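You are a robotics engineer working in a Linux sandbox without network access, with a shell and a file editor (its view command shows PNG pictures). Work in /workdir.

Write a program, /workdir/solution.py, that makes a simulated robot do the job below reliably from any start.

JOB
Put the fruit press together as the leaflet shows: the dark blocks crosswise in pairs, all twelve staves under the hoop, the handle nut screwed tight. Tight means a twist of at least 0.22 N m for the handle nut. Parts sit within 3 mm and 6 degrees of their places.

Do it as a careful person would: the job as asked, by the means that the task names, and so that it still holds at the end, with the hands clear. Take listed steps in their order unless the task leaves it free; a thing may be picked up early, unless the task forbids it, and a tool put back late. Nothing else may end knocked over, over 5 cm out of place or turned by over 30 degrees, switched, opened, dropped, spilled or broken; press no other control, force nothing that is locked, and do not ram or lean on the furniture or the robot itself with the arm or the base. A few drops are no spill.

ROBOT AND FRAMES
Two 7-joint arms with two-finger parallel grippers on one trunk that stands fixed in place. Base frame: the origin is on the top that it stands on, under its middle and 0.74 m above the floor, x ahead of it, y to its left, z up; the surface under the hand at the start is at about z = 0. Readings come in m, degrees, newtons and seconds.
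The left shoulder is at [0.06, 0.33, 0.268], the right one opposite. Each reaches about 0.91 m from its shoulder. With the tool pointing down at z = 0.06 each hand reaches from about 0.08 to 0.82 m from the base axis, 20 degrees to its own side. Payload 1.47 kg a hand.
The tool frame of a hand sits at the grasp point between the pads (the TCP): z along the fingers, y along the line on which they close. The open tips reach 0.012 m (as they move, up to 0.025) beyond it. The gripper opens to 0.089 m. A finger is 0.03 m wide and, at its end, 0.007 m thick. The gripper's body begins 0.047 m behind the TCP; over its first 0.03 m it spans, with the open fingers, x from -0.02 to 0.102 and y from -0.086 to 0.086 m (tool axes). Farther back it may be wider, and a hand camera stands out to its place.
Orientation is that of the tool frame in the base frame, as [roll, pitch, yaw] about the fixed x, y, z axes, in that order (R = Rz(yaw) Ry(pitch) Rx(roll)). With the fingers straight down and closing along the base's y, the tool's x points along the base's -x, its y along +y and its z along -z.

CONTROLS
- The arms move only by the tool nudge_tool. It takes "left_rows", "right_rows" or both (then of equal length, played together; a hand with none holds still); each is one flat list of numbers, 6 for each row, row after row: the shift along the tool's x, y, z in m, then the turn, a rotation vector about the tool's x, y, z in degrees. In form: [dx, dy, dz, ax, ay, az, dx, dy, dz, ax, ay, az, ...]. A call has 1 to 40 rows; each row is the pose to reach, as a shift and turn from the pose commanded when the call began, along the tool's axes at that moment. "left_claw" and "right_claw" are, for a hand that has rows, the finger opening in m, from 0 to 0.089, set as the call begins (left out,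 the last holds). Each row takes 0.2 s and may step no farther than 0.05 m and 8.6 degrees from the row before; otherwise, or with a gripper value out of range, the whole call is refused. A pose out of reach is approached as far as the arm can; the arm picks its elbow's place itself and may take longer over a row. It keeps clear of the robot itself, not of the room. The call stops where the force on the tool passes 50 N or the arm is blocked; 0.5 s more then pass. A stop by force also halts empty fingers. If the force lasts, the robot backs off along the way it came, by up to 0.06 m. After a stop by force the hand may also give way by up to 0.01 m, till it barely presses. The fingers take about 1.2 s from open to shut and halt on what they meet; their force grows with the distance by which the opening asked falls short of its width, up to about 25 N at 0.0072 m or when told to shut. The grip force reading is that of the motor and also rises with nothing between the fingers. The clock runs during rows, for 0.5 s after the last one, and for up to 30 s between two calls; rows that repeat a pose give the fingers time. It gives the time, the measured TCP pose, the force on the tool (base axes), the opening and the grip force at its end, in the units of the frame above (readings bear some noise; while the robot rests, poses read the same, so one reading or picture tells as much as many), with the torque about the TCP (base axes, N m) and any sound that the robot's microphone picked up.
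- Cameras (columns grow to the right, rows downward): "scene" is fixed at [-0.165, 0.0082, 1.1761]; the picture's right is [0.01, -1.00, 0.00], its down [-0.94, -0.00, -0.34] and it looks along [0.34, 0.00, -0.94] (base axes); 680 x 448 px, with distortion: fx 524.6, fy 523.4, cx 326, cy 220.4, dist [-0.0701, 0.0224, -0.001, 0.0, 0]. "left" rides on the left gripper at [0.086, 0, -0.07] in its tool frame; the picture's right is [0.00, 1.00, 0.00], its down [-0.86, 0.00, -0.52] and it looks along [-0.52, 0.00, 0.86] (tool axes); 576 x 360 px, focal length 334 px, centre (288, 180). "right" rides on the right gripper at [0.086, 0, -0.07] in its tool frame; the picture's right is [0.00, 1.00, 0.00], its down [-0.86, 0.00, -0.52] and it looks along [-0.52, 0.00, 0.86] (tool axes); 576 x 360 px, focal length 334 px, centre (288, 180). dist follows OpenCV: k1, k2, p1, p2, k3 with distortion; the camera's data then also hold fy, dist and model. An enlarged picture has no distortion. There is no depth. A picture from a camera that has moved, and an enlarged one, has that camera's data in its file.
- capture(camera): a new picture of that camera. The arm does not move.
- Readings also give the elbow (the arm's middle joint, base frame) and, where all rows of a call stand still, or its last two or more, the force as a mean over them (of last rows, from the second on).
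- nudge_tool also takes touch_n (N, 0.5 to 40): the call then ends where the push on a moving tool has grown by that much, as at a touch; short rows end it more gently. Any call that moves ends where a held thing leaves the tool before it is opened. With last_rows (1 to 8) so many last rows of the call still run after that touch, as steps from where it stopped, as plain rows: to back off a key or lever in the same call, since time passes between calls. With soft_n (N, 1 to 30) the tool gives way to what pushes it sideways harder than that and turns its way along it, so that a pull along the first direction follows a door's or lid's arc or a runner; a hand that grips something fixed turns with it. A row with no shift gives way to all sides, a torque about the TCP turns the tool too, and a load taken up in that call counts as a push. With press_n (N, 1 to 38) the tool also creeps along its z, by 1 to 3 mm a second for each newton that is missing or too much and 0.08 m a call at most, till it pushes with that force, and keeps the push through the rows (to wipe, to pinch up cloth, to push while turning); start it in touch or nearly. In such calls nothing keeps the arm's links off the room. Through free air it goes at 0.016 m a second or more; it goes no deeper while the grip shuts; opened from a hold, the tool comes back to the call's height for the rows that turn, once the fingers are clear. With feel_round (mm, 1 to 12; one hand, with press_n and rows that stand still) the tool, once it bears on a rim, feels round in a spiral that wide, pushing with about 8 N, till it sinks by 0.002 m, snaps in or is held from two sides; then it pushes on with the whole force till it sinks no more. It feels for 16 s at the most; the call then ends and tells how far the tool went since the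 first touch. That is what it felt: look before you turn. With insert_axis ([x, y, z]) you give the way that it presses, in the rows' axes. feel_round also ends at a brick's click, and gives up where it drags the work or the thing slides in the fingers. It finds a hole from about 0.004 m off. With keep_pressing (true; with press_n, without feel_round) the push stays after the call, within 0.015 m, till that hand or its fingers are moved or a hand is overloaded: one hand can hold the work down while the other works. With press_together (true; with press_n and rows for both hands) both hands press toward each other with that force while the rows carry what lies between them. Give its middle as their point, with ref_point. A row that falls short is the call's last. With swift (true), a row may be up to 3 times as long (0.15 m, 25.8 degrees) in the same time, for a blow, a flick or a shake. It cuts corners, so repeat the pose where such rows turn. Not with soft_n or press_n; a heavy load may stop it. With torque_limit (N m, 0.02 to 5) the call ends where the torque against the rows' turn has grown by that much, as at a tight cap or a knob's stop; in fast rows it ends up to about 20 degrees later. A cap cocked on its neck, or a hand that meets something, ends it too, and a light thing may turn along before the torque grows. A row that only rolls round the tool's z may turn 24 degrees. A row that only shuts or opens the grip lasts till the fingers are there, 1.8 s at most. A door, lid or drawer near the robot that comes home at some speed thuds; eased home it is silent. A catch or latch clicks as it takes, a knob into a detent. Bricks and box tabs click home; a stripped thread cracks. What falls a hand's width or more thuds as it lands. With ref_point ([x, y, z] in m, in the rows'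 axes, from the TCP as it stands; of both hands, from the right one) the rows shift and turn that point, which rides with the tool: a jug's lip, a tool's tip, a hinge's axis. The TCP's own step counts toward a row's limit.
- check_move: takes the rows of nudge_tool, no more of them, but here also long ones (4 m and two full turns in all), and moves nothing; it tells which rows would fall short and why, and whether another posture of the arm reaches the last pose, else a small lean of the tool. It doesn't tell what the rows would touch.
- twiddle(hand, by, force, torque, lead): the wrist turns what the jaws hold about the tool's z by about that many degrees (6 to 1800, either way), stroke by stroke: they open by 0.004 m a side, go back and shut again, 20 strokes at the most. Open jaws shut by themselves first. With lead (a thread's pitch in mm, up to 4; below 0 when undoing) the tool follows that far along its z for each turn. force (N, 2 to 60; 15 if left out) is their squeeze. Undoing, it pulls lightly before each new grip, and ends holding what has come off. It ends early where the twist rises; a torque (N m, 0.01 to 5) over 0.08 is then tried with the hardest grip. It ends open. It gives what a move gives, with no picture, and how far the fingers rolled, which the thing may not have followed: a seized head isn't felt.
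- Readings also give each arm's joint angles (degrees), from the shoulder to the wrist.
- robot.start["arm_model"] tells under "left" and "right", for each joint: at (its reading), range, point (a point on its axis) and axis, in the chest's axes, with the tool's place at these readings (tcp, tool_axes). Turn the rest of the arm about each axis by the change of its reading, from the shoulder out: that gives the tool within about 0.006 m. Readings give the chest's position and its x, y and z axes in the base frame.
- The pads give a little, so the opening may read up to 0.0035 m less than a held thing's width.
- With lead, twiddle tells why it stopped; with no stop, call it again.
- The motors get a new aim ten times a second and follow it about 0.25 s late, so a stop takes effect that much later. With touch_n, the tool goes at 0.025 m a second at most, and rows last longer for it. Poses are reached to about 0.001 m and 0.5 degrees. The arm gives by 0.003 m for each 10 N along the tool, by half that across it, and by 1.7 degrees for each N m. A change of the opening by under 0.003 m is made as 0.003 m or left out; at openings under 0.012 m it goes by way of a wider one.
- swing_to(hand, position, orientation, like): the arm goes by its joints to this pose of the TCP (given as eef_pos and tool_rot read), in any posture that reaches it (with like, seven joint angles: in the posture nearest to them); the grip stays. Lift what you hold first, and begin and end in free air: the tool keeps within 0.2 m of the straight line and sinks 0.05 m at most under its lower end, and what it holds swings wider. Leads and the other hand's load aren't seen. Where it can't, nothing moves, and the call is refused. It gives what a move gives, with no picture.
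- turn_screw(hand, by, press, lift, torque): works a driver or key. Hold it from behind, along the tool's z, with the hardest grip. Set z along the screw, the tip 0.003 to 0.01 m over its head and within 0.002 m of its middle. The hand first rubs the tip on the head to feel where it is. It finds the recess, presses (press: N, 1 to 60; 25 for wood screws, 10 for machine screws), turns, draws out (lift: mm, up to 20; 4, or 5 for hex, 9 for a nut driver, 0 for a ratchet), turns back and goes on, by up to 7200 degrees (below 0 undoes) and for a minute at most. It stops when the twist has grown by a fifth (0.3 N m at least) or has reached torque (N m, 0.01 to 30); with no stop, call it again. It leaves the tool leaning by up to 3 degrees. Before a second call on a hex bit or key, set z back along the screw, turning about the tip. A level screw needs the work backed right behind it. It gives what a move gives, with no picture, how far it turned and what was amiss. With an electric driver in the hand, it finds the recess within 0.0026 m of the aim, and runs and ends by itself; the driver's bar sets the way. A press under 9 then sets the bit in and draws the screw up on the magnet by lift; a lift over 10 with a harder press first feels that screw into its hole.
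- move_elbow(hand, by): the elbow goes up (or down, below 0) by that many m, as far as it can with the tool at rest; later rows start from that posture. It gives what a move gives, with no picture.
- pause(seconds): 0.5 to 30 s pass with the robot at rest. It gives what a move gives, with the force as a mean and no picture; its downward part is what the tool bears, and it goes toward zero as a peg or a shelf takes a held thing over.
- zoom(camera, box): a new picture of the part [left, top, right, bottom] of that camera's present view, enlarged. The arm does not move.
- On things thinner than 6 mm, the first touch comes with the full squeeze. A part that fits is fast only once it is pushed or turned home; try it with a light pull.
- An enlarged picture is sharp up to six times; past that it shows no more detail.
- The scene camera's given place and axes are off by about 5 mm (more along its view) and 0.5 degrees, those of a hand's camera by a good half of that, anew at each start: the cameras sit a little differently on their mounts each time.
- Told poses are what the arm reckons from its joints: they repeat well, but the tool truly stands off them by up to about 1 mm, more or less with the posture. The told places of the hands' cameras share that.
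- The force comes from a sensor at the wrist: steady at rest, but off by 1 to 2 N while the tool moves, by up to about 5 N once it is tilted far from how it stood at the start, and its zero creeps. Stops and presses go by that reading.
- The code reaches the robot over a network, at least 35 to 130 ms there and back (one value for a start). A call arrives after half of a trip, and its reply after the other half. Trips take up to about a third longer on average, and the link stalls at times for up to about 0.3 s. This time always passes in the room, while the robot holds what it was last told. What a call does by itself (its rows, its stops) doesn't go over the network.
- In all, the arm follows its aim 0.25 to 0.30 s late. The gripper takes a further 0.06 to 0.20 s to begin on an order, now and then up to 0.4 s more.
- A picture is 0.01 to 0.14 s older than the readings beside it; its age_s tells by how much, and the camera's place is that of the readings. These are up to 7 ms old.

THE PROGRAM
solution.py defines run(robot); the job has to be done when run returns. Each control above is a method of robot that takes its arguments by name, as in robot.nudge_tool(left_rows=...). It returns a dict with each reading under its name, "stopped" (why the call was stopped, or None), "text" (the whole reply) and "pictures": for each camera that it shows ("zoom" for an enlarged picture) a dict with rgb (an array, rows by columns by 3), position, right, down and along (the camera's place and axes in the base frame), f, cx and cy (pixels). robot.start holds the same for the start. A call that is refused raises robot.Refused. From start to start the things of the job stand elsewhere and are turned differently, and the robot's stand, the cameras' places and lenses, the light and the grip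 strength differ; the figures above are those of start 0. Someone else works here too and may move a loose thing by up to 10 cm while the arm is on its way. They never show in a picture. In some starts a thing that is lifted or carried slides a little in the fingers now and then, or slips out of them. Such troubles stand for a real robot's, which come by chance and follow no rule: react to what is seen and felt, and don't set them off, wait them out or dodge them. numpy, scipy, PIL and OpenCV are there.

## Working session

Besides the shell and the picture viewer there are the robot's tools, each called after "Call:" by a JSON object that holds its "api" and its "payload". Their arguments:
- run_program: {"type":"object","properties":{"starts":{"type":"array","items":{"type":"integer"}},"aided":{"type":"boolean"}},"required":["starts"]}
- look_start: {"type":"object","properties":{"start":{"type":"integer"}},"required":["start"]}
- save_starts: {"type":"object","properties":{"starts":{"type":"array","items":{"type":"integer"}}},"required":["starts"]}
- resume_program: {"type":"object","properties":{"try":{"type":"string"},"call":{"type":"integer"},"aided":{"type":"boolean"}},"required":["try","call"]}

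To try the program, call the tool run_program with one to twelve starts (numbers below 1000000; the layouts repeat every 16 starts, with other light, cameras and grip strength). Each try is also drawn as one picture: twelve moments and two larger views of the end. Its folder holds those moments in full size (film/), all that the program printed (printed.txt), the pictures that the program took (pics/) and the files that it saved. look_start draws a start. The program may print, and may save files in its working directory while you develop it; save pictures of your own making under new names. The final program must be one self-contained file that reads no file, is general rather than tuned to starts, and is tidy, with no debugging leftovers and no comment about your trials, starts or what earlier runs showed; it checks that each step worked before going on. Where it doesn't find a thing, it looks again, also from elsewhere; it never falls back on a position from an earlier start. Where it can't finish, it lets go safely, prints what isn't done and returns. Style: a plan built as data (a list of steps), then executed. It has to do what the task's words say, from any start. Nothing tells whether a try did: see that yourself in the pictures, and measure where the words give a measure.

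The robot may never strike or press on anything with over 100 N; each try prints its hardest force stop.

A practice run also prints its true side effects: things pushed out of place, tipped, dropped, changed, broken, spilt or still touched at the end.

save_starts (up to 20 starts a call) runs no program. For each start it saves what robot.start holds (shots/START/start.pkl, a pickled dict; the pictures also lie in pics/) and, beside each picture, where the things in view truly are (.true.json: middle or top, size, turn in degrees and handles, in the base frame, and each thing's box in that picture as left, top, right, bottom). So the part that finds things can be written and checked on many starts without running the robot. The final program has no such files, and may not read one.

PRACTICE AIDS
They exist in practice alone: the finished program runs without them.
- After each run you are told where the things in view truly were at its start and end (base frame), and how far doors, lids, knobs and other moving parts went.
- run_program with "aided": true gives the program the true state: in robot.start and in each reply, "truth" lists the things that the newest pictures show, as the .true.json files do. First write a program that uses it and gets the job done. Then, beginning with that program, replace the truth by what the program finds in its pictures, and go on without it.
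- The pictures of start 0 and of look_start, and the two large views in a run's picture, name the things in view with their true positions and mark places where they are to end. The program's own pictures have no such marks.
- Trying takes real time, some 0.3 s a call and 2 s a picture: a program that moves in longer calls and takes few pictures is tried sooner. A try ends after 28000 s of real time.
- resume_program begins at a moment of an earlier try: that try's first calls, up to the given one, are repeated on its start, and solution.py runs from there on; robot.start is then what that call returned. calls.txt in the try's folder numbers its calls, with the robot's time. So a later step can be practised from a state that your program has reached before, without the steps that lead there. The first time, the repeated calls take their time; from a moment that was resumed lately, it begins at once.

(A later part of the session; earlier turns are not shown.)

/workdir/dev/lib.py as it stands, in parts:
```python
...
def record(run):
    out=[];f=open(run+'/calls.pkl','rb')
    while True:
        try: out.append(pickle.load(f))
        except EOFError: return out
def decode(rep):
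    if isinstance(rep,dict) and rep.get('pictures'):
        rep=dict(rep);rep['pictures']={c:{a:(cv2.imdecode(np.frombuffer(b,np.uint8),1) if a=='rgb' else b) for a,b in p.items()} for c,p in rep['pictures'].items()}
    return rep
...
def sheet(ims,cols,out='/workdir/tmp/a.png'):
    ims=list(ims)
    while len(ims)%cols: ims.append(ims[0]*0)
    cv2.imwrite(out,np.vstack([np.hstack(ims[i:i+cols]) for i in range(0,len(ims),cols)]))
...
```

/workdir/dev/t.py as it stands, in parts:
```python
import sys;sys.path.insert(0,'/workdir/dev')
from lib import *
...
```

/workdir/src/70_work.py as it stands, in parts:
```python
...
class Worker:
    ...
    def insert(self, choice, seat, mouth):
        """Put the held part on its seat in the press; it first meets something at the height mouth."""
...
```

Call:
{"api": "run_program", "payload": {"starts": [40,41,43,44], "aided": true}}

```text
start 40: the program ran to its end; ended at 1476 s after 943 calls; force stops 0; side effects: none; picture: runs/021_start40/film.png
truly, at the start (base frame, m): press pan middle [0.368, 0.08, 0.068], turned -90.0 degrees; oak stave middle [0.466, 0.325, 0.056], turned -2.0 degrees; oak stave middle [0.465, 0.275, 0.056], turned -2.0 degrees; oak stave middle [0.463, 0.225, 0.056], turned -2.0 degrees; oak stave middle [0.522, 0.324, 0.056], turned -2.0 degrees; oak stave middle [0.521, 0.274, 0.056], turned -2.0 degrees; oak stave middle [0.519, 0.224, 0.056], turned -2.0 degrees; oak stave middle [0.438, -0.083, 0.056], turned 6.0 degrees; oak stave middle [0.443, -0.133, 0.056], turned 6.0 degrees; oak stave middle [0.448, -0.183, 0.056], turned 6.0 degrees; oak stave middle [0.493, -0.078, 0.056], turned 6.0 degrees; oak stave middle [0.498, -0.127, 0.056], turned 6.0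 degrees; oak stave middle [0.503, -0.177, 0.056], turned 6.0 degrees; dark press block middle [0.456, 0.441, 0.013], turned 177.0 degrees; dark press block middle [0.601, 0.404, 0.013], turned 78.0 degrees; dark press block middle [0.253, 0.451, 0.013], turned 78.0 degrees
truly, at the end (base frame, m): press pan middle [0.368, 0.08, 0.068], turned -90.0 degrees; oak stave middle [0.302, 0.113, 0.08], turned -30.0 degrees; oak stave middle [0.36, 0.147, 0.08], turned -90.0 degrees; oak stave middle [0.293, 0.08, 0.08], turned -1.0 degrees; oak stave middle [0.418, 0.046, 0.08], turned -30.0 degrees; oak stave middle [0.36, 0.013, 0.08], turned -90.0 degrees; oak stave middle [0.427, 0.08, 0.08], turned 0.0 degrees; oak stave middle [0.417, 0.113, 0.08], turned 30.0 degrees; oak stave middle [0.327, 0.138, 0.08], turned -60.0 degrees; oak stave middle [0.302, 0.047, 0.08], turned 30.0 degrees; oak stave middle [0.393, 0.138, 0.08], turned 60.0 degrees; dark press block middle [0.39, 0.08, 0.059], turned 90.0 degrees; dark press block middle [0.359, 0.052, 0.085], turned 0.0 degrees; dark press block middle [0.331, 0.079, 0.059], turned 89.0 degrees; dark press block middle [0.361, 0.107, 0.085], turned -180.0 degrees; oak pressing disc middle [0.361, 0.08, 0.045], turned 7.0 degrees
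1 0.14]
[840] nut (0.3 -0.2 -0.1 | 0.0 0.0 0.2) [0.86 0.96 1.  ] 0.1289
[844] stroke [0.4 5.1 3.1] -147.7
[847] pan (0.3 1.5 -0.5 | 0.0 0.0 0.0) [0.91 0.84 0.15]
[847] nut (0.2 -0.0 0.0 | 0.1 -0.0 20.0) [0.87 0.99 1.  ] 0.128
[851] stroke [-3.5 -0.5  5. ] -128.6
[854] pan (-0.1 -0.2 -0.4 | 0.0 0.0 -0.0) [0.88 0.94 0.16]
[854] nut (0.2 0.3 0.7 | 0.0 -0.0 20.5) [0.85 1.   1.  ] 0.1278
[858] stroke [0.6 1.7 4.8] -108.3
[861] pan (-0.3 -0.0 -0.5 | -0.0 0.0 -0.1) [0.87 0.81 0.15]
[861] nut (0.1 0.3 0.1 | 0.0 -0.0 20.1) [0.88 0.97 1.  ] 0.127
[865] stroke [ 3.9 -1.4  1.9] -88.3
[868] pan (-0.4 -0.3 -0.6 | -0.0 0.0 0.1) [0.89 0.81 0.15]
[868] nut (-0.0 -0.3 -0.5 | 0.1 0.0 20.1) [0.79 0.94 1.  ] 0.1256
[872] stroke [ 1.3 -1.8  3.7] -68.9
[875] pan (-0.1 -0.5 -0.6 | -0.0 -0.0 0.2) [0.85 0.74 0.16]
[875] nut (-0.3 -0.1 0.4 | -0.0 -0.0 19.4) [0.86 0.94 1.  ] 0.1252
[879] stroke [1.1 6.  4.7] -48.4
[882] pan (-0.2 0.1 -0.6 | -0.0 -0.0 -0.1) [0.88 0.44 0.17]
[882] nut (-0.2 0.2 -0.2 | -0.0 0.0 20.6) [0.81 0.95 1.  ] 0.1241
[886] stroke [-0.2  3.4  4. ] -27.9
[889] pan (0.4 -0.6 -0.6 | -0.0 -0.0 -0.0) [0.81 0.59 0.15]
[889] nut (-0.6 0.0 -0.3 | -0.0 0.1 20.0) [0.86 0.98 1.  ] 0.1229
[893] stroke [1.3 2.4 4.7] -7.8
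[896] pan (0.2 -0.2 -0.5 | -0.0 -0.0 -0.0) [0.86 0.63 0.15]
[896] nut (-0.6 0.1 -0.1 | -0.0 0.0 20.3) [0.83 0.98 1.  ] 0.1219
[900] stroke [0.8 3.6 5.6] -159.1
[903] pan (0.8 1.2 -0.5 | 0.0 0.0 -0.2) [0.92 0.75 0.14]
[903] nut (-0.3 0.3 -0.7 | -0.0 -0.0 20.2) [0.85 0.98 1.  ] 0.1203
[907] stroke [ 0.8 -2.   4. ] -144.8
[910] pan (0.0 0.0 -0.4 | 0.0 0.0 0.0) [0.9  0.91 0.16]
[910] nut (-0.3 0.0 1.5 | -0.1 0.0 19.8) [0.88 0.97 1.  ] 0.1209
[914] stroke [-0.9  0.4  5.1] -125.4
[917] pan (-0.7 -0.5 -0.4 | 0.0 0.0 0.1) [0.87 0.9  0.16]
[917] nut (-0.4 0.2 0.3 | -0.1 0.0 19.6) [0.86 1.   1.  ] 0.1202
[921] stroke [4.9 1.  3.3] -105.5
[924] pan (0.1 -0.1 -0.5 | 0.0 0.0 -0.2) [0.89 0.78 0.15]
[924] nut (-0.3 0.2 -0.7 | -0.1 0.1 20.5) [0.87 1.   1.  ] 0.1186
[928] stroke [-1.6  1.3  6.2] -84.8
[931] pan (-0.2 0.1 -0.5 | -0.0 -0.0 0.1) [0.9  0.8  0.15]
[931] nut (0.2 -0.3 0.9 | -0.0 -0.0 19.9) [0.85 0.93 1.  ] 0.1186
[936] twist 0.34
[937] twist 0.4
[938] twist 0.42
[938] stroke [ 0.5 -0.4  0.3] -41.3
[941] pan (0.0 -0.5 -0.5 | -0.0 -0.0 0.1) [0.84 0.59 0.15]
[941] nut (0.6 -0.5 -0.9 | 0.1 -0.0 71.2) [0.87 0.82 0.98] 0.1177
The handle nut is down and bore a twist of 0.42 N m.
[941] STEP 22 take the hands clear 1471
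The press is put together.
calls 943 real 2355 cpu 192

start 41: the program ran to its end; ended at 251 s after 141 calls; force stops 0; side effects: none; picture: runs/021_start41/film.png
truly, at the start (base frame, m): press pan middle [0.368, 0.13, 0.068], turned -90.0 degrees; oak stave middle [0.457, 0.375, 0.056], turned 0.0 degrees; oak stave middle [0.457, 0.325, 0.056], turned 0.0 degrees; oak stave middle [0.457, 0.275, 0.056], turned 0.0 degrees; oak stave middle [0.513, 0.375, 0.056], turned 0.0 degrees; oak stave middle [0.513, 0.325, 0.056], turned 0.0 degrees; oak stave middle [0.513, 0.275, 0.056], turned 0.0 degrees; oak stave middle [0.475, -0.021, 0.056], turned -10.0 degrees; oak stave middle [0.466, -0.07, 0.056], turned -10.0 degrees; oak stave middle [0.457, -0.119, 0.056], turned -10.0 degrees; oak stave middle [0.53, -0.031, 0.056], turned -10.0 degrees; oak stave middle [0.521, -0.08, 0.056], turned -10.0 degrees; oak stave middle [0.512, -0.129, 0.056], turned -10.0 degrees; dark press block middle [0.587, 0.416, 0.013], turned -124.0 degrees; dark press block middle [0.385, 0.452, 0.013], turned 103.0 degrees; dark press block middle [0.445, 0.541, 0.013], turned 12.0 degrees
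truly, at the end (base frame, m): press pan middle [0.368, 0.13, 0.068], turned -90.0 degrees; oak stave middle [0.457, 0.375, 0.056], turned 0.0 degrees; oak stave middle [0.457, 0.325, 0.056], turned 0.0 degrees; oak stave middle [0.457, 0.275, 0.056], turned 0.0 degrees; oak stave middle [0.513, 0.375, 0.056], turned 0.0 degrees; oak stave middle [0.513, 0.325, 0.056], turned 0.0 degrees; oak stave middle [0.513, 0.275, 0.056], turned 0.0 degrees; oak stave middle [0.475, -0.021, 0.056], turned -10.0 degrees; oak stave middle [0.466, -0.07, 0.056], turned -10.0 degrees; oak stave middle [0.457, -0.119, 0.056], turned -10.0 degrees; oak stave middle [0.53, -0.031, 0.056], turned -10.0 degrees; oak stave middle [0.521, -0.08, 0.056], turned -10.0 degrees; oak stave middle [0.512, -0.129, 0.056], turned -10.0 degrees; dark press block middle [0.587, 0.416, 0.013], turned -124.0 degrees; dark press block middle [0.388, 0.131, 0.059], turned 90.0 degrees; dark press block middle [0.331, 0.129, 0.059], turned -90.0 degrees
a dark block on the disc (2 of 2) 173
[86] == block left 0.64 0
[90] examine block (-0.0 1.1 0.3 | -0.0 0.2 0.2) [1.   0.95 1.  ]
[93] examine block (0.2 -0.1 0.3 | -0.0 0.2 -0.1) [0.99 0.98 1.  ]
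[100] in hand (0.2 0.1 -0.2 | -0.1 -0.0 0.1) [0.99 0.96 1.  ] T[-0.6 -0.4 0.0 tilt 0/0]
[100] pan (-0.4 -0.0 0.3 | 0.0 0.2 0.0) [0.88 0.93 0.68]
[107] in hand (-0.0 0.0 0.1 | -0.0 -0.5 0.1) [0.96 0.88 0.68] T[0.5 -1.0 0.5 tilt 0/0]
[111] lower (-0.2 0.8 0.0 | 0.1 0.3 0.3) [-0.4 -0.2  0.8]
[114] pan (0.2 0.0 0.2 | 0.0 0.1 -0.0) [0.89 0.93 0.81]
[114] placed (0.1 0.6 0.1 | 0.0 0.0 0.3) [0.93 0.98 0.84] T[0.1 -1.6 0.3 tilt 0/0]
[114] STEP 4 lay a dark block crosswise on the first pair (1 of 2) 206
[114] == block left 0.95 3
[118] examine block (0.6 0.4 0.1 | -0.0 0.2 0.2) [1.   0.99 1.  ]
[121] examine block (-0.0 0.1 -0.0 | -0.1 -0.4 -0.0) [1.   0.95 1.  ]
[128] in hand (-0.4 0.7 0.1 | 0.3 1.2 0.2) [0.99 0.98 0.95] T[-28.2 -27.3 105.8 tilt 0/1]
[128] pan (-0.5 -0.0 -0.1 | 0.1 0.0 -0.1) [0.83 0.95 0.52]
[133] in hand (-0.4 -0.0 0.1 | -0.0 0.1 0.0) [0.96 1.   0.95] T[-27.8 -28.9 43.8 tilt 0/0]
[136] lower (-0.7 -0.1 0.5 | 0.1 0.0 -0.4) [0.5 0.8 0.8]
[139] pan (0.3 0.1 0.2 | 0.0 0.0 -0.1) [0.84 0.96 0.48]
[139] placed (0.0 0.0 0.5 | -0.0 0.2 -0.2) [0.91 0.98 1.  ] T[-27.2 -28.6 26.2 tilt 0/0]
[139] STEP 5 lay a dark block crosswise on the first pair (2 of 2) 236
[139] TROUBLE no hand can get at the block
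[139] TROUBLE no hand can get at the block
[139] TROUBLE no hand can get at the block
[139] TROUBLE no hand can get at the block
[139] TROUBLE no hand can get at the block
[139] TROUBLE no hand can get at the block
[139] TROUBLE no hand can get at the block
[139] TROUBLE no hand can get at the block
Could not lay a dark block crosswise on the first pair (2 of 2): no hand can get at the block.
Not done: lay a dark block crosswise on the first pair (2 of 2); put the red collar on the spindle; stand a stave in its slot (1 of 12); stand a stave in its slot (2 of 12); stand a stave in its slot (3 of 12); stand a stave in its slot (4 of 12); stand a stave in its slot (5 of 12); stand a stave in its slot (6 of 12); stand a stave in its slot (7 of 12); stand a stave in its slot (8 of 12); stand a stave in its slot (9 of 12); stand a stave in its slot (10 of 12); stand a stave in its slot (11 of 12); stand a stave in its slot (12 of 12); put the hoop over the staves; set the handle nut on the spindle; screw the handle nut tight; take the hands clear.
calls 141 real 386 cpu 78

start 43: the program ran to its end; ended at 1369 s after 843 calls; force stops 0; side effects: none; picture: runs/021_start43/film.png
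truly, at the start (base frame, m): press pan middle [0.368, -0.07, 0.068], turned -90.0 degrees; oak stave middle [0.439, 0.187, 0.056], turned 1.0 degrees; oak stave middle [0.44, 0.137, 0.056], turned 1.0 degrees; oak stave middle [0.44, 0.087, 0.056], turned 1.0 degrees; oak stave middle [0.495, 0.188, 0.056], turned 1.0 degrees; oak stave middle [0.495, 0.138, 0.056], turned 1.0 degrees; oak stave middle [0.496, 0.088, 0.056], turned 1.0 degrees; oak stave middle [0.423, -0.219, 0.056], turned 1.0 degrees; oak stave middle [0.424, -0.269, 0.056], turned 1.0 degrees; oak stave middle [0.425, -0.319, 0.056], turned 1.0 degrees; oak stave middle [0.479, -0.218, 0.056], turned 1.0 degrees; oak stave middle [0.48, -0.268, 0.056], turned 1.0 degrees; oak stave middle [0.481, -0.318, 0.056], turned 1.0 degrees; dark press block middle [0.363, 0.332, 0.013], turned 2.0 degrees; dark press block middle [0.066, 0.172, 0.013], turned -131.0 degrees; dark press block middle [0.439, 0.271, 0.013], turned -88.0 degrees
truly, at the end (base frame, m): press pan middle [0.368, -0.07, 0.068], turned -90.0 degrees; oak stave middle [0.302, -0.037, 0.08], turned -30.0 degrees; oak stave middle [0.327, -0.012, 0.08], turned 120.0 degrees; oak stave middle [0.302, -0.104, 0.08], turned 30.0 degrees; oak stave middle [0.393, -0.128, 0.08], turned -59.0 degrees; oak stave middle [0.418, -0.104, 0.08], turned -30.0 degrees; oak stave middle [0.326, -0.128, 0.08], turned 60.0 degrees; oak stave middle [0.293, -0.07, 0.08], turned 0.0 degrees; oak stave middle [0.36, -0.003, 0.08], turned 90.0 degrees; oak stave middle [0.427, -0.071, 0.08], turned 0.0 degrees; oak stave middle [0.36, -0.137, 0.08], turned -91.0 degrees; oak stave middle [0.394, -0.013, 0.08], turned 60.0 degrees; oak stave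 middle [0.418, -0.037, 0.08], turned 30.0 degrees; dark press block middle [0.389, -0.071, 0.059], turned 90.0 degrees; dark press block middle [0.36, -0.099, 0.085], turned 180.0 degrees; dark press block middle [0.332, -0.07, 0.059], turned -90.0 degrees
.14]
[738] nut (0.2 -0.2 -1.0 | -0.1 -0.0 -0.3) [0.84 0.97 1.  ] 0.128
[744] stroke [-0.1  2.2  3.2] 78.3
[747] pan (-0.2 0.2 -0.6 | -0.0 -0.0 0.1) [0.64 0.67 0.13]
[747] nut (0.4 -0.3 -0.0 | -0.0 -0.0 20.0) [0.87 0.96 1.  ] 0.127
[751] stroke [-0.3 -1.   3.7] 56.4
[754] pan (0.1 -0.2 -0.7 | -0.0 -0.0 -0.1) [0.67 0.62 0.13]
[754] nut (0.2 -0.1 0.3 | -0.0 -0.0 20.1) [0.86 0.92 1.  ] 0.1264
[758] stroke [2.8 0.6 2.9] 36.9
[761] pan (-0.2 -0.3 -0.7 | -0.0 -0.0 -0.0) [0.69 0.7  0.14]
[761] nut (0.4 -0.1 -0.6 | -0.0 0.0 19.1) [0.82 0.95 1.  ] 0.125
[765] stroke [-0.4  1.9  5. ] 17.2
[768] pan (0.5 -0.1 -0.6 | 0.0 -0.0 -0.0) [0.76 0.68 0.12]
[768] nut (0.4 0.1 0.5 | -0.0 -0.0 20.4) [0.83 0.96 1.  ] 0.1246
[772] stroke [0.  1.2 4.9] 0.7
[775] pan (-0.5 -0.2 -0.6 | 0.0 -0.0 0.2) [0.65 0.81 0.12]
[775] nut (0.4 -0.2 0.3 | -0.0 -0.0 19.9) [0.79 0.97 1.  ] 0.124
[779] stroke [-0.7  3.4  3.9] 155.7
[782] pan (1.0 0.7 -0.7 | -0.0 0.0 -0.3) [0.62 0.64 0.13]
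[782] nut (-0.2 0.3 -0.5 | 0.0 0.0 20.6) [0.85 0.83 1.  ] 0.1226
[786] stroke [-2.3  1.1  3.7] 136.1
[789] pan (-0.7 -0.2 -0.6 | -0.0 -0.0 0.0) [0.65 0.61 0.15]
[789] nut (-0.5 0.5 0.5 | 0.0 -0.0 20.3) [0.85 0.94 1.  ] 0.1222
[793] stroke [-0.5 -0.6  3.3] 115.7
[796] pan (0.2 0.3 -0.7 | -0.0 -0.0 0.2) [0.67 0.58 0.14]
[796] nut (-0.7 0.4 0.9 | -0.0 0.0 19.9) [0.87 0.95 1.  ] 0.1222
[800] stroke [-1.4  1.   4.7] 96.2
[803] pan (-0.2 0.3 -0.7 | -0.0 -0.0 0.1) [0.62 0.6  0.14]
[803] nut (-0.5 0.3 -0.8 | -0.0 0.0 19.7) [0.84 0.87 1.  ] 0.1205
[807] stroke [ 1.9 -0.3  3.8] 77.1
[810] pan (0.1 0.1 -0.6 | -0.0 -0.0 -0.1) [0.65 0.67 0.13]
[810] nut (-0.2 0.1 0.2 | 0.0 0.0 20.3) [0.84 0.85 1.  ] 0.1198
[814] stroke [-1.8  1.5  4.8] 56.5
[817] pan (-0.2 -0.4 -0.7 | -0.0 -0.0 0.1) [0.64 0.72 0.13]
[817] nut (-0.1 0.1 -0.1 | -0.0 0.1 20.6) [0.82 0.87 1.  ] 0.1188
[821] stroke [1.  0.5 3.8] 36.1
[824] pan (0.2 -0.2 -0.7 | -0.0 -0.0 -0.1) [0.7  0.63 0.13]
[824] nut (-0.3 -0.0 -0.2 | -0.0 -0.0 19.5) [0.8  0.92 1.  ] 0.1177
[828] stroke [-0.2  1.   5.5] 16.4
[831] pan (0.2 -0.2 -0.8 | 0.0 -0.0 -0.1) [0.84 0.64 0.12]
[831] nut (-0.4 -0.1 0.3 | 0.0 -0.0 20.4) [0.82 0.92 1.  ] 0.1172
[836] twist 0.26
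[837] twist 0.39
[838] twist 0.46
[838] stroke [ 0.3 -0.2  0. ] -24.0
[841] pan (0.1 -0.1 -0.6 | 0.0 -0.0 -0.0) [0.6  0.58 0.12]
[841] nut (-0.3 0.6 0.0 | 0.0 0.0 74.5) [0.85 0.86 0.99] 0.1172
The handle nut is down and bore a twist of 0.46 N m.
[841] STEP 22 take the hands clear 1364
The press is put together.
calls 843 real 2232 cpu 211

start 44: the program ran to its end; ended at 770 s after 528 calls; force stops 0; side effects: none; picture: runs/021_start44/film.png
truly, at the start (base frame, m): press pan middle [0.318, 0.08, 0.068], turned -90.0 degrees; oak stave middle [0.374, 0.338, 0.056], turned -5.0 degrees; oak stave middle [0.37, 0.289, 0.056], turned -5.0 degrees; oak stave middle [0.366, 0.239, 0.056], turned -5.0 degrees; oak stave middle [0.43, 0.334, 0.056], turned -5.0 degrees; oak stave middle [0.426, 0.284, 0.056], turned -5.0 degrees; oak stave middle [0.421, 0.234, 0.056], turned -5.0 degrees; oak stave middle [0.411, -0.087, 0.056], turned -4.0 degrees; oak stave middle [0.408, -0.137, 0.056], turned -4.0 degrees; oak stave middle [0.404, -0.187, 0.056], turned -4.0 degrees; oak stave middle [0.467, -0.091, 0.056], turned -4.0 degrees; oak stave middle [0.464, -0.141, 0.056], turned -4.0 degrees; oak stave middle [0.46, -0.191, 0.056], turned -4.0 degrees; dark press block middle [0.119, 0.212, 0.013], turned -128.0 degrees; dark press block middle [0.491, 0.429, 0.013], turned -124.0 degrees; dark press block middle [0.392, 0.446, 0.013], turned 79.0 degrees
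truly, at the end (base frame, m): press pan middle [0.318, 0.08, 0.068], turned -90.0 degrees; oak stave middle [0.373, 0.339, 0.056], turned -5.0 degrees; oak stave middle [0.343, 0.138, 0.08], turned 60.0 degrees; oak stave middle [0.26, 0.117, 0.082], turned -30.0 degrees; oak stave middle [0.227, 0.034, 0.051], turned -150.0 degrees; oak stave middle [0.368, 0.113, 0.08], turned 29.0 degrees; oak stave middle [0.275, 0.142, 0.08], turned -60.0 degrees; oak stave middle [0.238, 0.1, 0.081], turned 3.0 degrees; oak stave middle [0.368, 0.046, 0.08], turned -29.0 degrees; oak stave middle [0.343, 0.022, 0.08], turned 120.0 degrees; oak stave middle [0.31, 0.013, 0.08], turned -90.0 degrees; oak stave middle [0.377, 0.08, 0.08], turned 0.0 degrees; oak stave middle [0.31, 0.147, 0.08], turned 90.0 degrees; dark press block middle [0.309, 0.109, 0.085], turned 179.0 degrees; dark press block middle [0.281, 0.079, 0.059], turned 90.0 degrees; dark press block middle [0.309, 0.05, 0.085], turned 0.0 degrees
 0.0 | 0.1 -0.2 0.2) [0.84 1.   0.64] T[-0.7 0.1 -0.1 tilt 0/0]
[463] STEP 17 stand a stave in its slot (11 of 12) 683
[463] == stave left 0.53 0
[466] examine stave (0.7 1.0 0.0 | 0.1 -0.4 0.1) [0.85 0.84 0.97]
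[469] examine stave (-0.1 -0.9 0.1 | 0.7 0.0 0.0) [0.79 0.9  0.93]
[476] in hand (-0.8 -3.6 -0.7 | -3.1 0.1 -0.3) [0.89 0.8  0.6 ] T[-0.9 -1.7 6.3 tilt 1/3]
[476] pan (0.2 -0.2 -0.1 | -0.1 0.1 -0.2) [0.72 0.93 0.3 ]
[483] in hand (-0.1 -0.4 -0.0 | -0.3 0.0 -0.0) [0.92 0.8  0.6 ] T[-0.2 -1.6 8.8 tilt 2/0]
[487] lower (-0.2 -4.9 20.7 | -0.8 0.1 0.2) [-0.8 -0.4 -1.1]
[488] lower (-0.3 -4.4 20.5 | -0.7 0.1 0.2) [-0.4 -0.1 -1.1]
[489] lower (-0.7 -5.4 19.8 | -0.3 0.2 0.2) [-0.7 -0.1 -1.2]
[492] in hand (-0.1 0.2 -0.0 | -0.0 0.0 -0.0) [0.83 0.84 0.6 ] T[-0.4 -4.5 7.8 tilt 5/3]
[492] pan (0.0 -0.1 -0.2 | -0.1 0.1 -0.1) [0.68 0.94 0.3 ]
[499] in hand (-0.0 -0.1 0.0 | -0.2 0.0 -0.0) [0.59 0.62 0.6 ] T[-0.6 -22.5 -8.8 tilt 50/0]
[502] lower (-2.6 -1.5 2.0 | -0.0 0.8 0.3) [-3.1 -1.5 -1.2]
[505] pan (0.3 -0.4 -0.1 | -0.1 0.1 -0.0) [0.48 0.66 0.26]
[505] placed (0.7 -0.7 -0.2 | -0.1 0.1 -0.7) [0.66 0.35 1.  ] T[26.7 -1.1 29.0 tilt 90/0]
[507] pan (0.7 0.1 0.1 | -0.1 0.1 0.1) [0.58 0.86 0.33]
[507] placed (1.7 -0.0 -0.1 | -0.1 0.1 2.6) [0.47 0.26 0.92] T[26.7 -1.1 29.0 tilt 90/0]
[507] TROUBLE the stave is off its seat
[509] seek stave ['(231.0 7.5 -0.0 | 0.0 0.0 13.1)'] T[26.7 -1.1 29.0 tilt 90/0]
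[509] == stave left 1.17 0
[512] examine stave (0.5 -0.5 -0.0 | 0.0 0.0 1.4) [0.23 0.96 1.  ]
[512] TROUBLE the stave is not where it was
[515] seek stave ['(221.4 21.4 0.0 | -0.0 -0.0 15.2)', '(229.0 -19.7 14.0 | 14.6 -119.9 -119.9)'] T[-2.1 -26.7 -1.0 tilt 90/0]
[515] == stave right 1.19 0
[520] examine stave (1.6 -2.6 -0.0 | 0.0 -0.5 -0.1) [0.62 1.   0.83]
[523] examine stave (-0.1 -0.2 0.0 | -0.0 -0.7 1.2) [0.51 0.82 0.81]
[523] TROUBLE the stave is not where it was
[526] seek stave ['(228.3 -12.3 14.0 | 14.8 -119.8 -119.8)'] T[9.9 8.1 -1.1 tilt 90/0]
[526] TROUBLE no hand can get at the stave
[526] TROUBLE no hand can get at the stave
[526] TROUBLE no hand can get at the stave
[526] TROUBLE no hand can get at the stave
[526] TROUBLE no hand can get at the stave
Could not stand a stave in its slot (11 of 12): no hand can get at the stave.
Not done: stand a stave in its slot (11 of 12); stand a stave in its slot (12 of 12); put the hoop over the staves; set the handle nut on the spindle; screw the handle nut tight; take the hands clear.
calls 528 real 1169 cpu 138
```

```bash
cd /workdir; cat > dev/pics.py <<'E'
"""usage: pics.py run cols n1 n2 ... : montage of the pictures of those calls"""
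import sys;sys.path.insert(0,'/workdir/dev')
from lib import *
run=sys.argv[1];cols=int(sys.argv[2]);want=list(map(int,sys.argv[3:]));ims={};n=0
for name,k,rep in record(run)[1:]:
    if not isinstance(rep,dict): continue
    n+=1
    if n in want and name in('capture','zoom'):
        im=decode(rep)['pictures']['zoom' if name=='zoom' else k['camera']]['rgb'][:,:,::-1].copy();im=cv2.resize(im,(576,360));cv2.putText(im,str(n),(4,16),0,.55,(0,255,255),1);ims[n]=im
sheet([ims[n] for n in want if n in ims],cols)
E
python3 dev/pics.py runs/021_start44 3 469 476 483 492 499 505; grep -n "in hand" runs/021_start44/printed.txt | cut -c1-150 | tail -26
```

```text
78:[194] in hand (1.3 -0.8 0.5 | 0.1 -0.3 0.0) [0.87 0.76 0.68] T?
80:[201] in hand (-0.2 0.0 -0.0 | 0.0 0.2 -0.0) [0.88 0.92 0.68] T?
88:[219] in hand (0.8 0.1 -0.1 | 0.4 0.1 0.1) [0.99 0.99 0.79] T[1.0 -1.4 -0.3 tilt 0/0]
90:[224] in hand (0.1 -0.3 -0.0 | -0.3 0.0 0.0) [0.96 0.98 0.78] T[1.0 -1.8 0.7 tilt 1/0]
98:[244] in hand (0.1 0.3 0.1 | 0.1 -0.0 0.0) [0.99 0.92 0.58] T[0.4 -0.8 -0.3 tilt 0/0]
100:[251] in hand (-0.0 -0.1 -0.0 | 0.0 -0.0 -0.0) [1.   0.91 0.58] T[0.3 -0.7 -0.3 tilt 0/0]
108:[271] in hand (0.0 -0.5 0.2 | -0.4 -0.0 0.0) [0.99 0.91 0.58] T[0.5 0.3 -1.1 tilt 1/0]
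110:[276] in hand (0.1 -0.0 0.1 | -0.1 -0.0 0.0) [1.   0.89 0.58] T[-0.4 0.1 -1.5 tilt 0/0]
118:[294] in hand (-0.2 -3.9 -1.0 | -3.1 -0.0 -0.1) [0.97 0.9  0.58] T[-0.1 -0.2 -2.0 tilt 1/3]
120:[301] in hand (-0.2 -0.4 -0.4 | -0.5 0.1 -0.0) [0.83 0.94 0.58] T[0.1 0.0 -2.3 tilt 3/0]
128:[321] in hand (-0.3 -0.2 -0.4 | 0.5 0.0 -0.1) [0.92 0.98 0.74] T[0.2 -1.0 0.8 tilt 1/1]
130:[328] in hand (-0.1 -0.1 0.2 | -0.1 0.1 -0.0) [0.95 0.96 0.74] T[-0.3 -0.4 1.4 tilt 1/1]
138:[348] in hand (-0.0 -0.7 -0.1 | -0.4 -0.0 -0.0) [0.93 0.9  0.56] T[0.0 0.3 0.2 tilt 1/1]
140:[355] in hand (-0.1 -2.8 -1.7 | -2.3 -0.0 -0.0) [1.   0.77 0.3 ] T[-0.3 -0.6 -0.9 tilt 0/2]
149:[376] in hand (-0.2 0.2 0.2 | 0.1 0.0 -0.1) [0.96 0.91 0.57] T[0.3 -0.7 -0.9 tilt 0/0]
151:[382] in hand (0.1 0.1 -0.1 | 0.2 -0.0 0.0) [1.   0.91 0.58] T[-0.4 -0.1 0.1 tilt 0/0]
159:[402] in hand (-0.2 -0.1 -0.3 | 0.4 0.1 -0.1) [0.94 0.95 0.6 ] T[0.1 -0.4 -0.2 tilt 1/0]
161:[409] in hand (-0.0 0.2 0.3 | -0.1 -0.0 -0.0) [0.75 0.8  0.3 ] T[-0.1 -0.2 -0.6 tilt 1/0]
169:[426] in hand (-0.1 -0.2 -0.1 | -0.0 0.0 -0.0) [0.97 0.89 0.58] T[-1.0 -0.7 -1.0 tilt 0/1]
171:[431] in hand (-0.1 0.4 0.1 | 0.1 0.0 -0.0) [0.97 0.8  0.21] T[-0.3 -0.6 -0.9 tilt 1/0]
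179:[449] in hand (-0.1 -0.3 -0.1 | -0.2 0.0 -0.0) [0.91 0.93 0.55] T[-0.6 -0.1 -0.3 tilt 1/1]
181:[456] in hand (-0.0 0.1 -0.0 | 0.1 0.0 -0.0) [0.82 0.87 0.29] T[-0.0 0.6 -0.6 tilt 0/0]
189:[476] in hand (-0.8 -3.6 -0.7 | -3.1 0.1 -0.3) [0.89 0.8  0.6 ] T[-0.9 -1.7 6.3 tilt 1/3]
191:[483] in hand (-0.1 -0.4 -0.0 | -0.3 0.0 -0.0) [0.92 0.8  0.6 ] T[-0.2 -1.6 8.8 tilt 2/0]
195:[492] in hand (-0.1 0.2 -0.0 | -0.0 0.0 -0.0) [0.83 0.84 0.6 ] T[-0.4 -4.5 7.8 tilt 5/3]
197:[499] in hand (-0.0 -0.1 0.0 | -0.2 0.0 -0.0) [0.59 0.62 0.6 ] T[-0.6 -22.5 -8.8 tilt 50/0]
```

View /workdir/tmp/a.png

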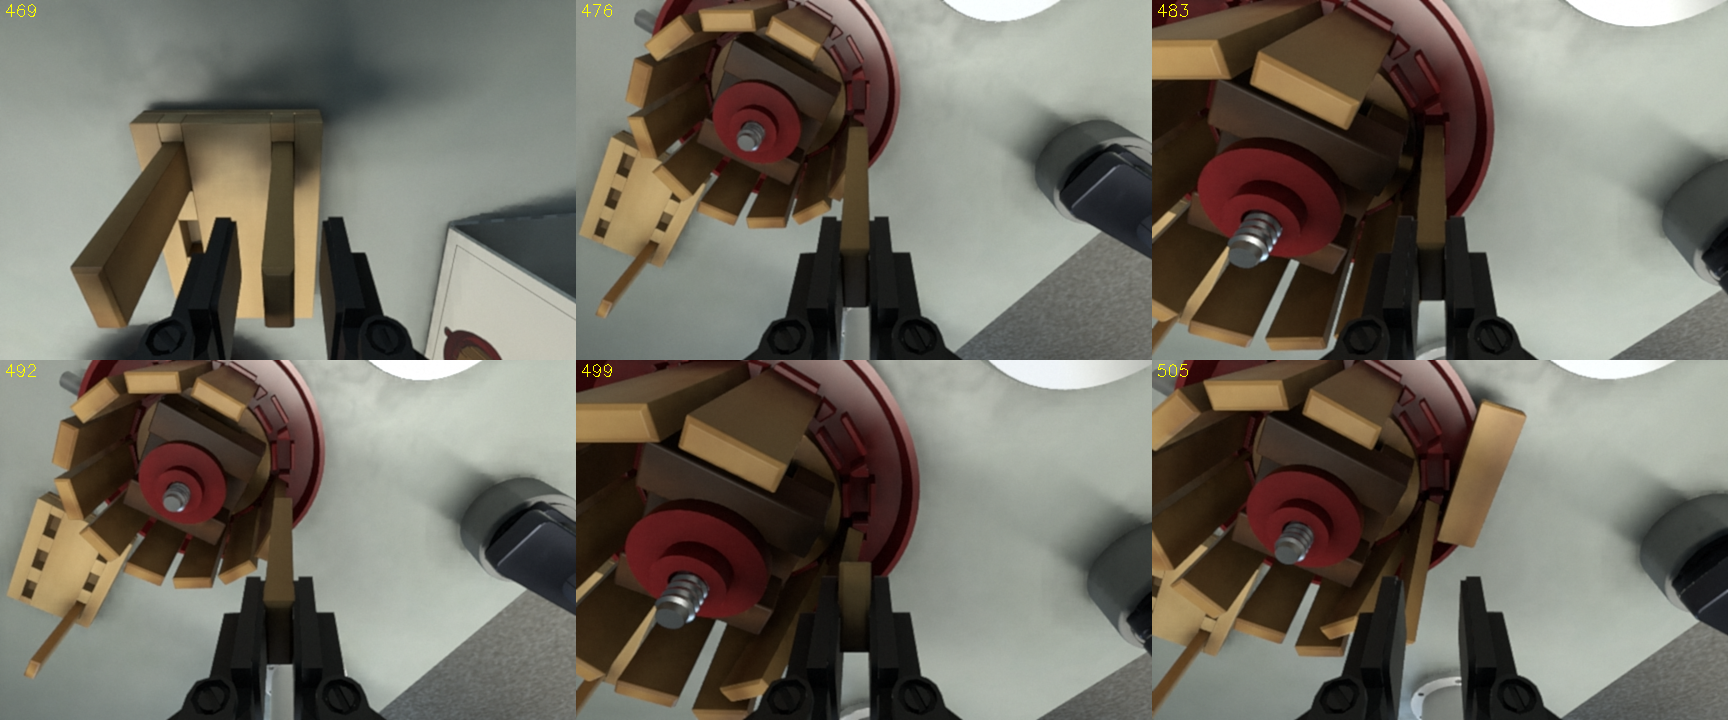

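```bash
cd /workdir; for r in runs/021_start4*; do echo $r; grep -c lower $r/printed.txt; grep -E "TROUBLE|shift" $r/printed.txt | uniq | head -8; grep -B0 -A0 "lower" $r/printed.txt | awk '{gsub(/[()]/,"");  if ($5>2.5) print}' ; done; grep -E "placed" runs/021_start4[03]/printed.txt | cut -d: -f2 | cut -c1-120
```

```text
runs/021_start40
46
[61] TROUBLE could not find the pan again
[97] TROUBLE could not find the pan again
[164] TROUBLE the disc does not go down to its seat
[184] TROUBLE the disc is not where it was
[238] TROUBLE the disc does not go down to its seat
[743] == shift nut right 2.37 6
[761] == shift nut left 1.07 0
[768] TROUBLE the nut is not where it was
[130] lower 0.7 0.8 7.1 | 0.3 -0.2 -0.2 [-0.1  0.5  0.3]
[131] lower 0.7 1.0 7.1 | 0.6 -0.2 -0.3 [-0.4  0.6  0.4]
[132] lower 0.6 0.7 7.1 | 0.5 -0.1 -0.3 [ 0.  -1.1 -0.7]
[146] lower -0.9 0.2 8.2 | 0.2 -0.0 -0.2 [-0.5  0.3  0.8]
[147] lower -1.1 0.1 8.2 | 0.3 0.1 -0.3 [-0.5  0.9  0.7]
[148] lower -1.1 -0.5 8.0 | 0.0 0.3 -0.1 [-0.5  0.3  0.9]
[161] lower 0.3 0.4 7.7 | 0.4 -0.3 -0.2 [0.3 0.8 0.9]
[162] lower 0.2 0.4 7.7 | 0.4 -0.2 -0.1 [-1.1  2.5  2. ]
[163] lower 0.3 0.6 7.5 | 0.4 -0.1 -0.1 [0.  1.1 0.4]
[209] lower 0.4 0.6 8.0 | -0.0 0.1 0.0 [-0.1 -0.2 -1.3]
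[210] lower 0.4 0.8 8.0 | 0.2 0.1 -0.0 [-1.   0.2 -0.3]
[211] lower 1.2 0.5 8.0 | 0.1 -0.3 -0.1 [-1.5  0.6  0.4]
[224] lower 0.2 0.3 8.2 | -0.1 -0.2 0.0 [ 0.3  0.3 -1.4]
[225] lower 0.5 1.0 7.9 | 0.3 -0.3 -0.0 [-1.2 -0.3  0. ]
[226] lower -0.0 0.4 8.0 | 0.2 -0.1 0.0 [-0.4  0.8  0.4]
[235] lower 0.4 0.2 8.3 | 0.1 -0.0 0.1 [0.  0.5 0.3]
[236] lower 0.4 0.4 8.2 | 0.2 0.1 0.1 [-0.2  0.3 -0.3]
[237] lower 0.6 0.6 8.0 | 0.2 0.1 -0.1 [-1.4  0.4  0.6]
[437] lower -0.7 0.0 10.0 | 0.1 0.2 0.1 [ 0.4 -0.4 -0.1]
[688] lower 0.4 -1.0 2.8 | 0.0 0.0 0.0 [0.3 0.4 0.6]
runs/021_start41
4
[139] TROUBLE no hand can get at the block
runs/021_start43
35
[57] TROUBLE could not find the pan again
[94] TROUBLE could not find the pan again
[158] TROUBLE the disc does not go down to its seat
[194] TROUBLE could not find the pan again
[685] == shift nut right 1.12 2
[707] TROUBLE the nut is not where it was
[126] lower 0.6 0.5 7.8 | -0.2 0.1 -0.1 [-1.8  0.9  0. ]
[127] lower 0.6 0.7 7.8 | 0.0 0.1 -0.1 [-1.   0.3  0.1]
[128] lower 0.8 0.4 7.7 | 0.1 0.1 -0.2 [-1.8  1.1  0.1]
[139] lower -0.4 -0.1 8.4 | 0.1 -0.0 -0.1 [-1.8  0.7 -0.2]
[140] lower -0.1 -0.1 8.2 | 0.1 -0.0 -0.1 [-2.4  1.5  0. ]
[141] lower -0.3 0.1 8.1 | 0.2 0.2 -0.1 [-3.3  1.8  1.1]
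[155] lower 0.4 0.5 8.0 | 0.2 0.0 0.1 [-1.7  0.9  0.4]
[156] lower -0.0 0.5 7.9 | 0.3 0.4 0.1 [-1.   3.2  1.3]
[157] lower -0.0 0.8 7.8 | 0.5 0.5 0.1 [-1.9  0.9 -1.1]
[557] lower -0.4 -1.3 8.8 | -0.1 -0.0 0.0 [ 0.3 -0.5 -0.1]
runs/021_start44
24
[146] TROUBLE the block is not where it was
[149] == shift block left 1.85 4
[151] TROUBLE the block is not where it was
[507] TROUBLE the stave is off its seat
[512] TROUBLE the stave is not where it was
[523] TROUBLE the stave is not where it was
[526] TROUBLE no hand can get at the stave
[56] lower -0.1 0.1 44.1 | -0.0 -0.0 -0.1 [ 0.1 -0.7 -2.1]
[176] lower 0.6 0.5 3.6 | 0.2 -0.1 -0.1 [-0.5 -0.6 -1.3]
[177] lower -0.5 0.4 3.1 | 0.2 -0.1 0.4 [-0.7 -0.7 -0.8]
[178] lower -1.0 0.2 2.9 | -0.0 0.5 -0.1 [-0.6 -0.3  0.5]
[203] lower -0.3 0.8 2.9 | 0.1 -0.1 -0.1 [-0.7  2.9 -1.2]
[359] lower 0.3 -0.9 10.1 | -0.1 -0.1 0.2 [ 0.5 -0.1  1. ]
[487] lower -0.2 -4.9 20.7 | -0.8 0.1 0.2 [-0.8 -0.4 -1.1]
[488] lower -0.3 -4.4 20.5 | -0.7 0.1 0.2 [-0.4 -0.1 -1.1]
[489] lower -0.7 -5.4 19.8 | -0.3 0.2 0.2 [-0.7 -0.1 -1.2]
[280] placed (-0.0 0.9 1.4 | -0.1 -0.1 -0.0) [0.99 0.83 0.51] T?
[306] placed (0.3 -0.0 0.6 | -0.0 0.1 -0.1) [0.9  0.98 0.84] T[-0.7 0.4 0.5 tilt 0/0]
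[333] placed (-0.1 0.8 0.7 | 0.0 0.2 -0.7) [0.93 0.92 0.83] T[-0.4 -0.3 0.4 tilt 0/0]
[359] placed (0.6 1.1 0.2 | 0.0 -0.3 -0.1) [0.93 1.   1.  ] T[-29.0 -28.3 26.3 tilt 0/0]
[387] placed (0.6 0.5 0.6 | -0.0 0.2 -0.1) [0.95 1.   1.  ] T[-1.7 0.3 -0.1 tilt 0/0]
[416] placed (-0.5 0.0 0.4 | -0.0 -0.0 -0.0) [0.98 0.99 0.8 ] T?
[441] placed (-0.0 0.8 0.8 | -0.0 0.3 0.1) [0.95 1.   1.  ] T[-1.3 -0.4 0.3 tilt 0/0]
[468] placed (0.0 -0.8 -0.1 | -0.0 -0.1 -0.8) [0.98 0.97 1.  ] T[-0.6 -0.5 0.2 tilt 0/0]
[493] placed (-0.1 1.3 0.5 | 0.1 -0.2 -0.3) [0.88 0.96 1.  ] T[-0.1 -0.4 0.3 tilt 0/0]
[518] placed (-0.5 -0.7 -0.4 | 0.1 -0.2 -0.2) [0.9  0.95 1.  ] T[-0.3 -0.5 0.2 tilt 0/0]
[545] placed (-0.5 -0.7 -0.1 | 0.0 0.2 -0.2) [0.95 0.96 1.  ] T[-0.7 -1.1 0.2 tilt 0/0]
[568] placed (-0.7 -0.5 0.1 | 0.1 0.0 0.2) [0.98 1.   0.64] T[-0.2 -1.1 0.3 tilt 0/0]
[595] placed (0.3 -0.8 -0.4 | 0.0 0.0 -0.3) [0.93 0.98 1.  ] T[-0.4 -0.7 0.6 tilt 0/0]
[617] placed (0.5 -0.9 -0.4 | 0.1 -0.3 0.0) [0.87 1.   0.64] T[-0.8 -0.2 0.4 tilt 0/0]
[644] placed (0.1 -0.9 -0.2 | 0.1 0.1 -0.3) [0.83 1.   0.63] T[-0.9 -0.1 0.1 tilt 0/0]
[668] placed (-0.5 -0.4 -0.1 | 0.0 0.3 0.2) [0.87 1.   0.64] T[-1.1 -1.0 0.0 tilt 0/0]
[691] placed (-0.1 -0.7 -0.0 | 0.1 -0.0 0.2) [0.96 1.   0.64] T[0.1 -0.7 0.1 tilt 0/0]
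[713] placed (0.2 -0.4 -0.2 | 0.0 -0.1 -0.4) [0.93 1.   0.64] T[-0.9 -0.9 0.2 tilt 0/0]
[741] placed (0.6 -1.6 1.3 | -0.4 -0.2 0.0) [0.88 1.   0.86] T?
[743] placed (-0.1 -0.9 0.9 | -0.3 0.1 0.0) [0.91 1.   0.88] T?
[839] placed (0.1 0.1 -0.1 | -0.2 0.1 0.4) [0.86 0.97 1.  ] T?
[229] placed (0.3 0.8 1.9 | -0.0 -0.1 -0.0) [0.99 0.89 0.51] T?
[231] placed (0.3 0.9 0.6 | 0.1 -0.1 -0.0) [0.95 0.95 0.76] T?
[255] placed (0.5 -0.6 0.1 | 0.0 -0.0 -0.2) [0.96 0.97 0.84] T[-0.6 0.1 0.0 tilt 0/0]
[280] placed (0.1 0.4 0.0 | -0.0 -0.3 0.2) [1.   0.98 1.  ] T[0.3 -1.0 -0.0 tilt 0/0]
[306] placed (-0.3 -0.1 0.4 | -0.1 0.2 0.1) [0.97 1.   1.  ] T[-1.5 0.6 -0.4 tilt 0/0]
[332] placed (-0.3 0.2 -0.2 | -0.0 0.5 0.0) [0.96 0.97 1.  ] T[28.6 -29.2 26.8 tilt 0/0]
[356] placed (-0.4 0.1 0.3 | 0.1 -0.0 0.0) [0.93 0.99 0.78] T?
[380] placed (-0.7 -1.7 1.1 | -0.0 -0.1 0.3) [0.97 0.97 0.92] T[1.2 -0.6 -0.2 tilt 0/0]
[382] placed (-0.3 -0.9 0.4 | -0.0 -0.3 0.2) [0.97 0.99 0.92] T[1.2 -0.8 0.4 tilt 0/0]
[409] placed (-0.3 0.2 1.3 | -0.1 -0.3 -0.0) [0.93 1.   0.92] T[0.9 -0.0 -0.1 tilt 1/0]
[434] placed (-0.8 1.3 0.2 | 0.1 0.2 0.1) [0.81 1.   1.  ] T[0.5 -0.5 -0.1 tilt 0/0]
[459] placed (-0.0 0.5 0.1 | -0.1 0.0 0.1) [0.86 0.95 1.  ] T[-0.7 -0.7 0.2 tilt 0/0]
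[486] placed (0.1 -1.2 0.3 | 0.0 -0.1 0.2) [0.93 0.94 1.  ] T[-1.0 -0.6 -0.1 tilt 0/0]
[511] placed (1.0 -1.2 0.0 | 0.1 -0.4 0.2) [0.95 1.   0.67] T[-0.1 -1.1 -0.3 tilt 0/0]
[534] placed (-0.2 -2.2 0.7 | -0.0 -0.1 -0.3) [0.98 0.94 0.92] T[0.2 -0.7 -0.1 tilt 0/0]
[536] placed (-0.1 -1.1 0.2 | 0.1 -0.0 -0.4) [0.92 0.83 0.92] T[0.1 -0.8 -0.1 tilt 0/0]
[561] placed (0.2 -0.8 0.3 | 0.1 -0.1 -0.2) [0.8  1.   0.56] T[-0.3 -1.4 -0.1 tilt 0/0]
[586] placed (0.2 -0.8 -0.2 | 0.1 -0.3 -0.2) [0.86 1.   0.67] T[0.6 -0.4 0.0 tilt 0/0]
[609] placed (1.0 -1.1 -0.3 | 0.1 -0.3 -0.6) [0.93 1.   0.67] T[-0.8 0.3 -0.3 tilt 0/0]
[633] placed (0.6 -0.6 0.4 | 0.1 -0.5 -0.3) [0.95 1.   0.59] T[0.2 -0.5 -0.1 tilt 0/0]
[658] placed (0.1 -0.5 -0.0 | 0.1 -0.1 0.7) [0.98 1.   0.64] T[-0.4 -0.8 -0.2 tilt 0/0]
[685] placed (0.5 -1.6 0.7 | -0.2 -0.1 0.0) [0.93 1.   0.66] T?
[737] placed (0.3 -0.6 0.4 | -0.2 -0.1 -0.3) [0.89 0.94 1.  ] T?
```

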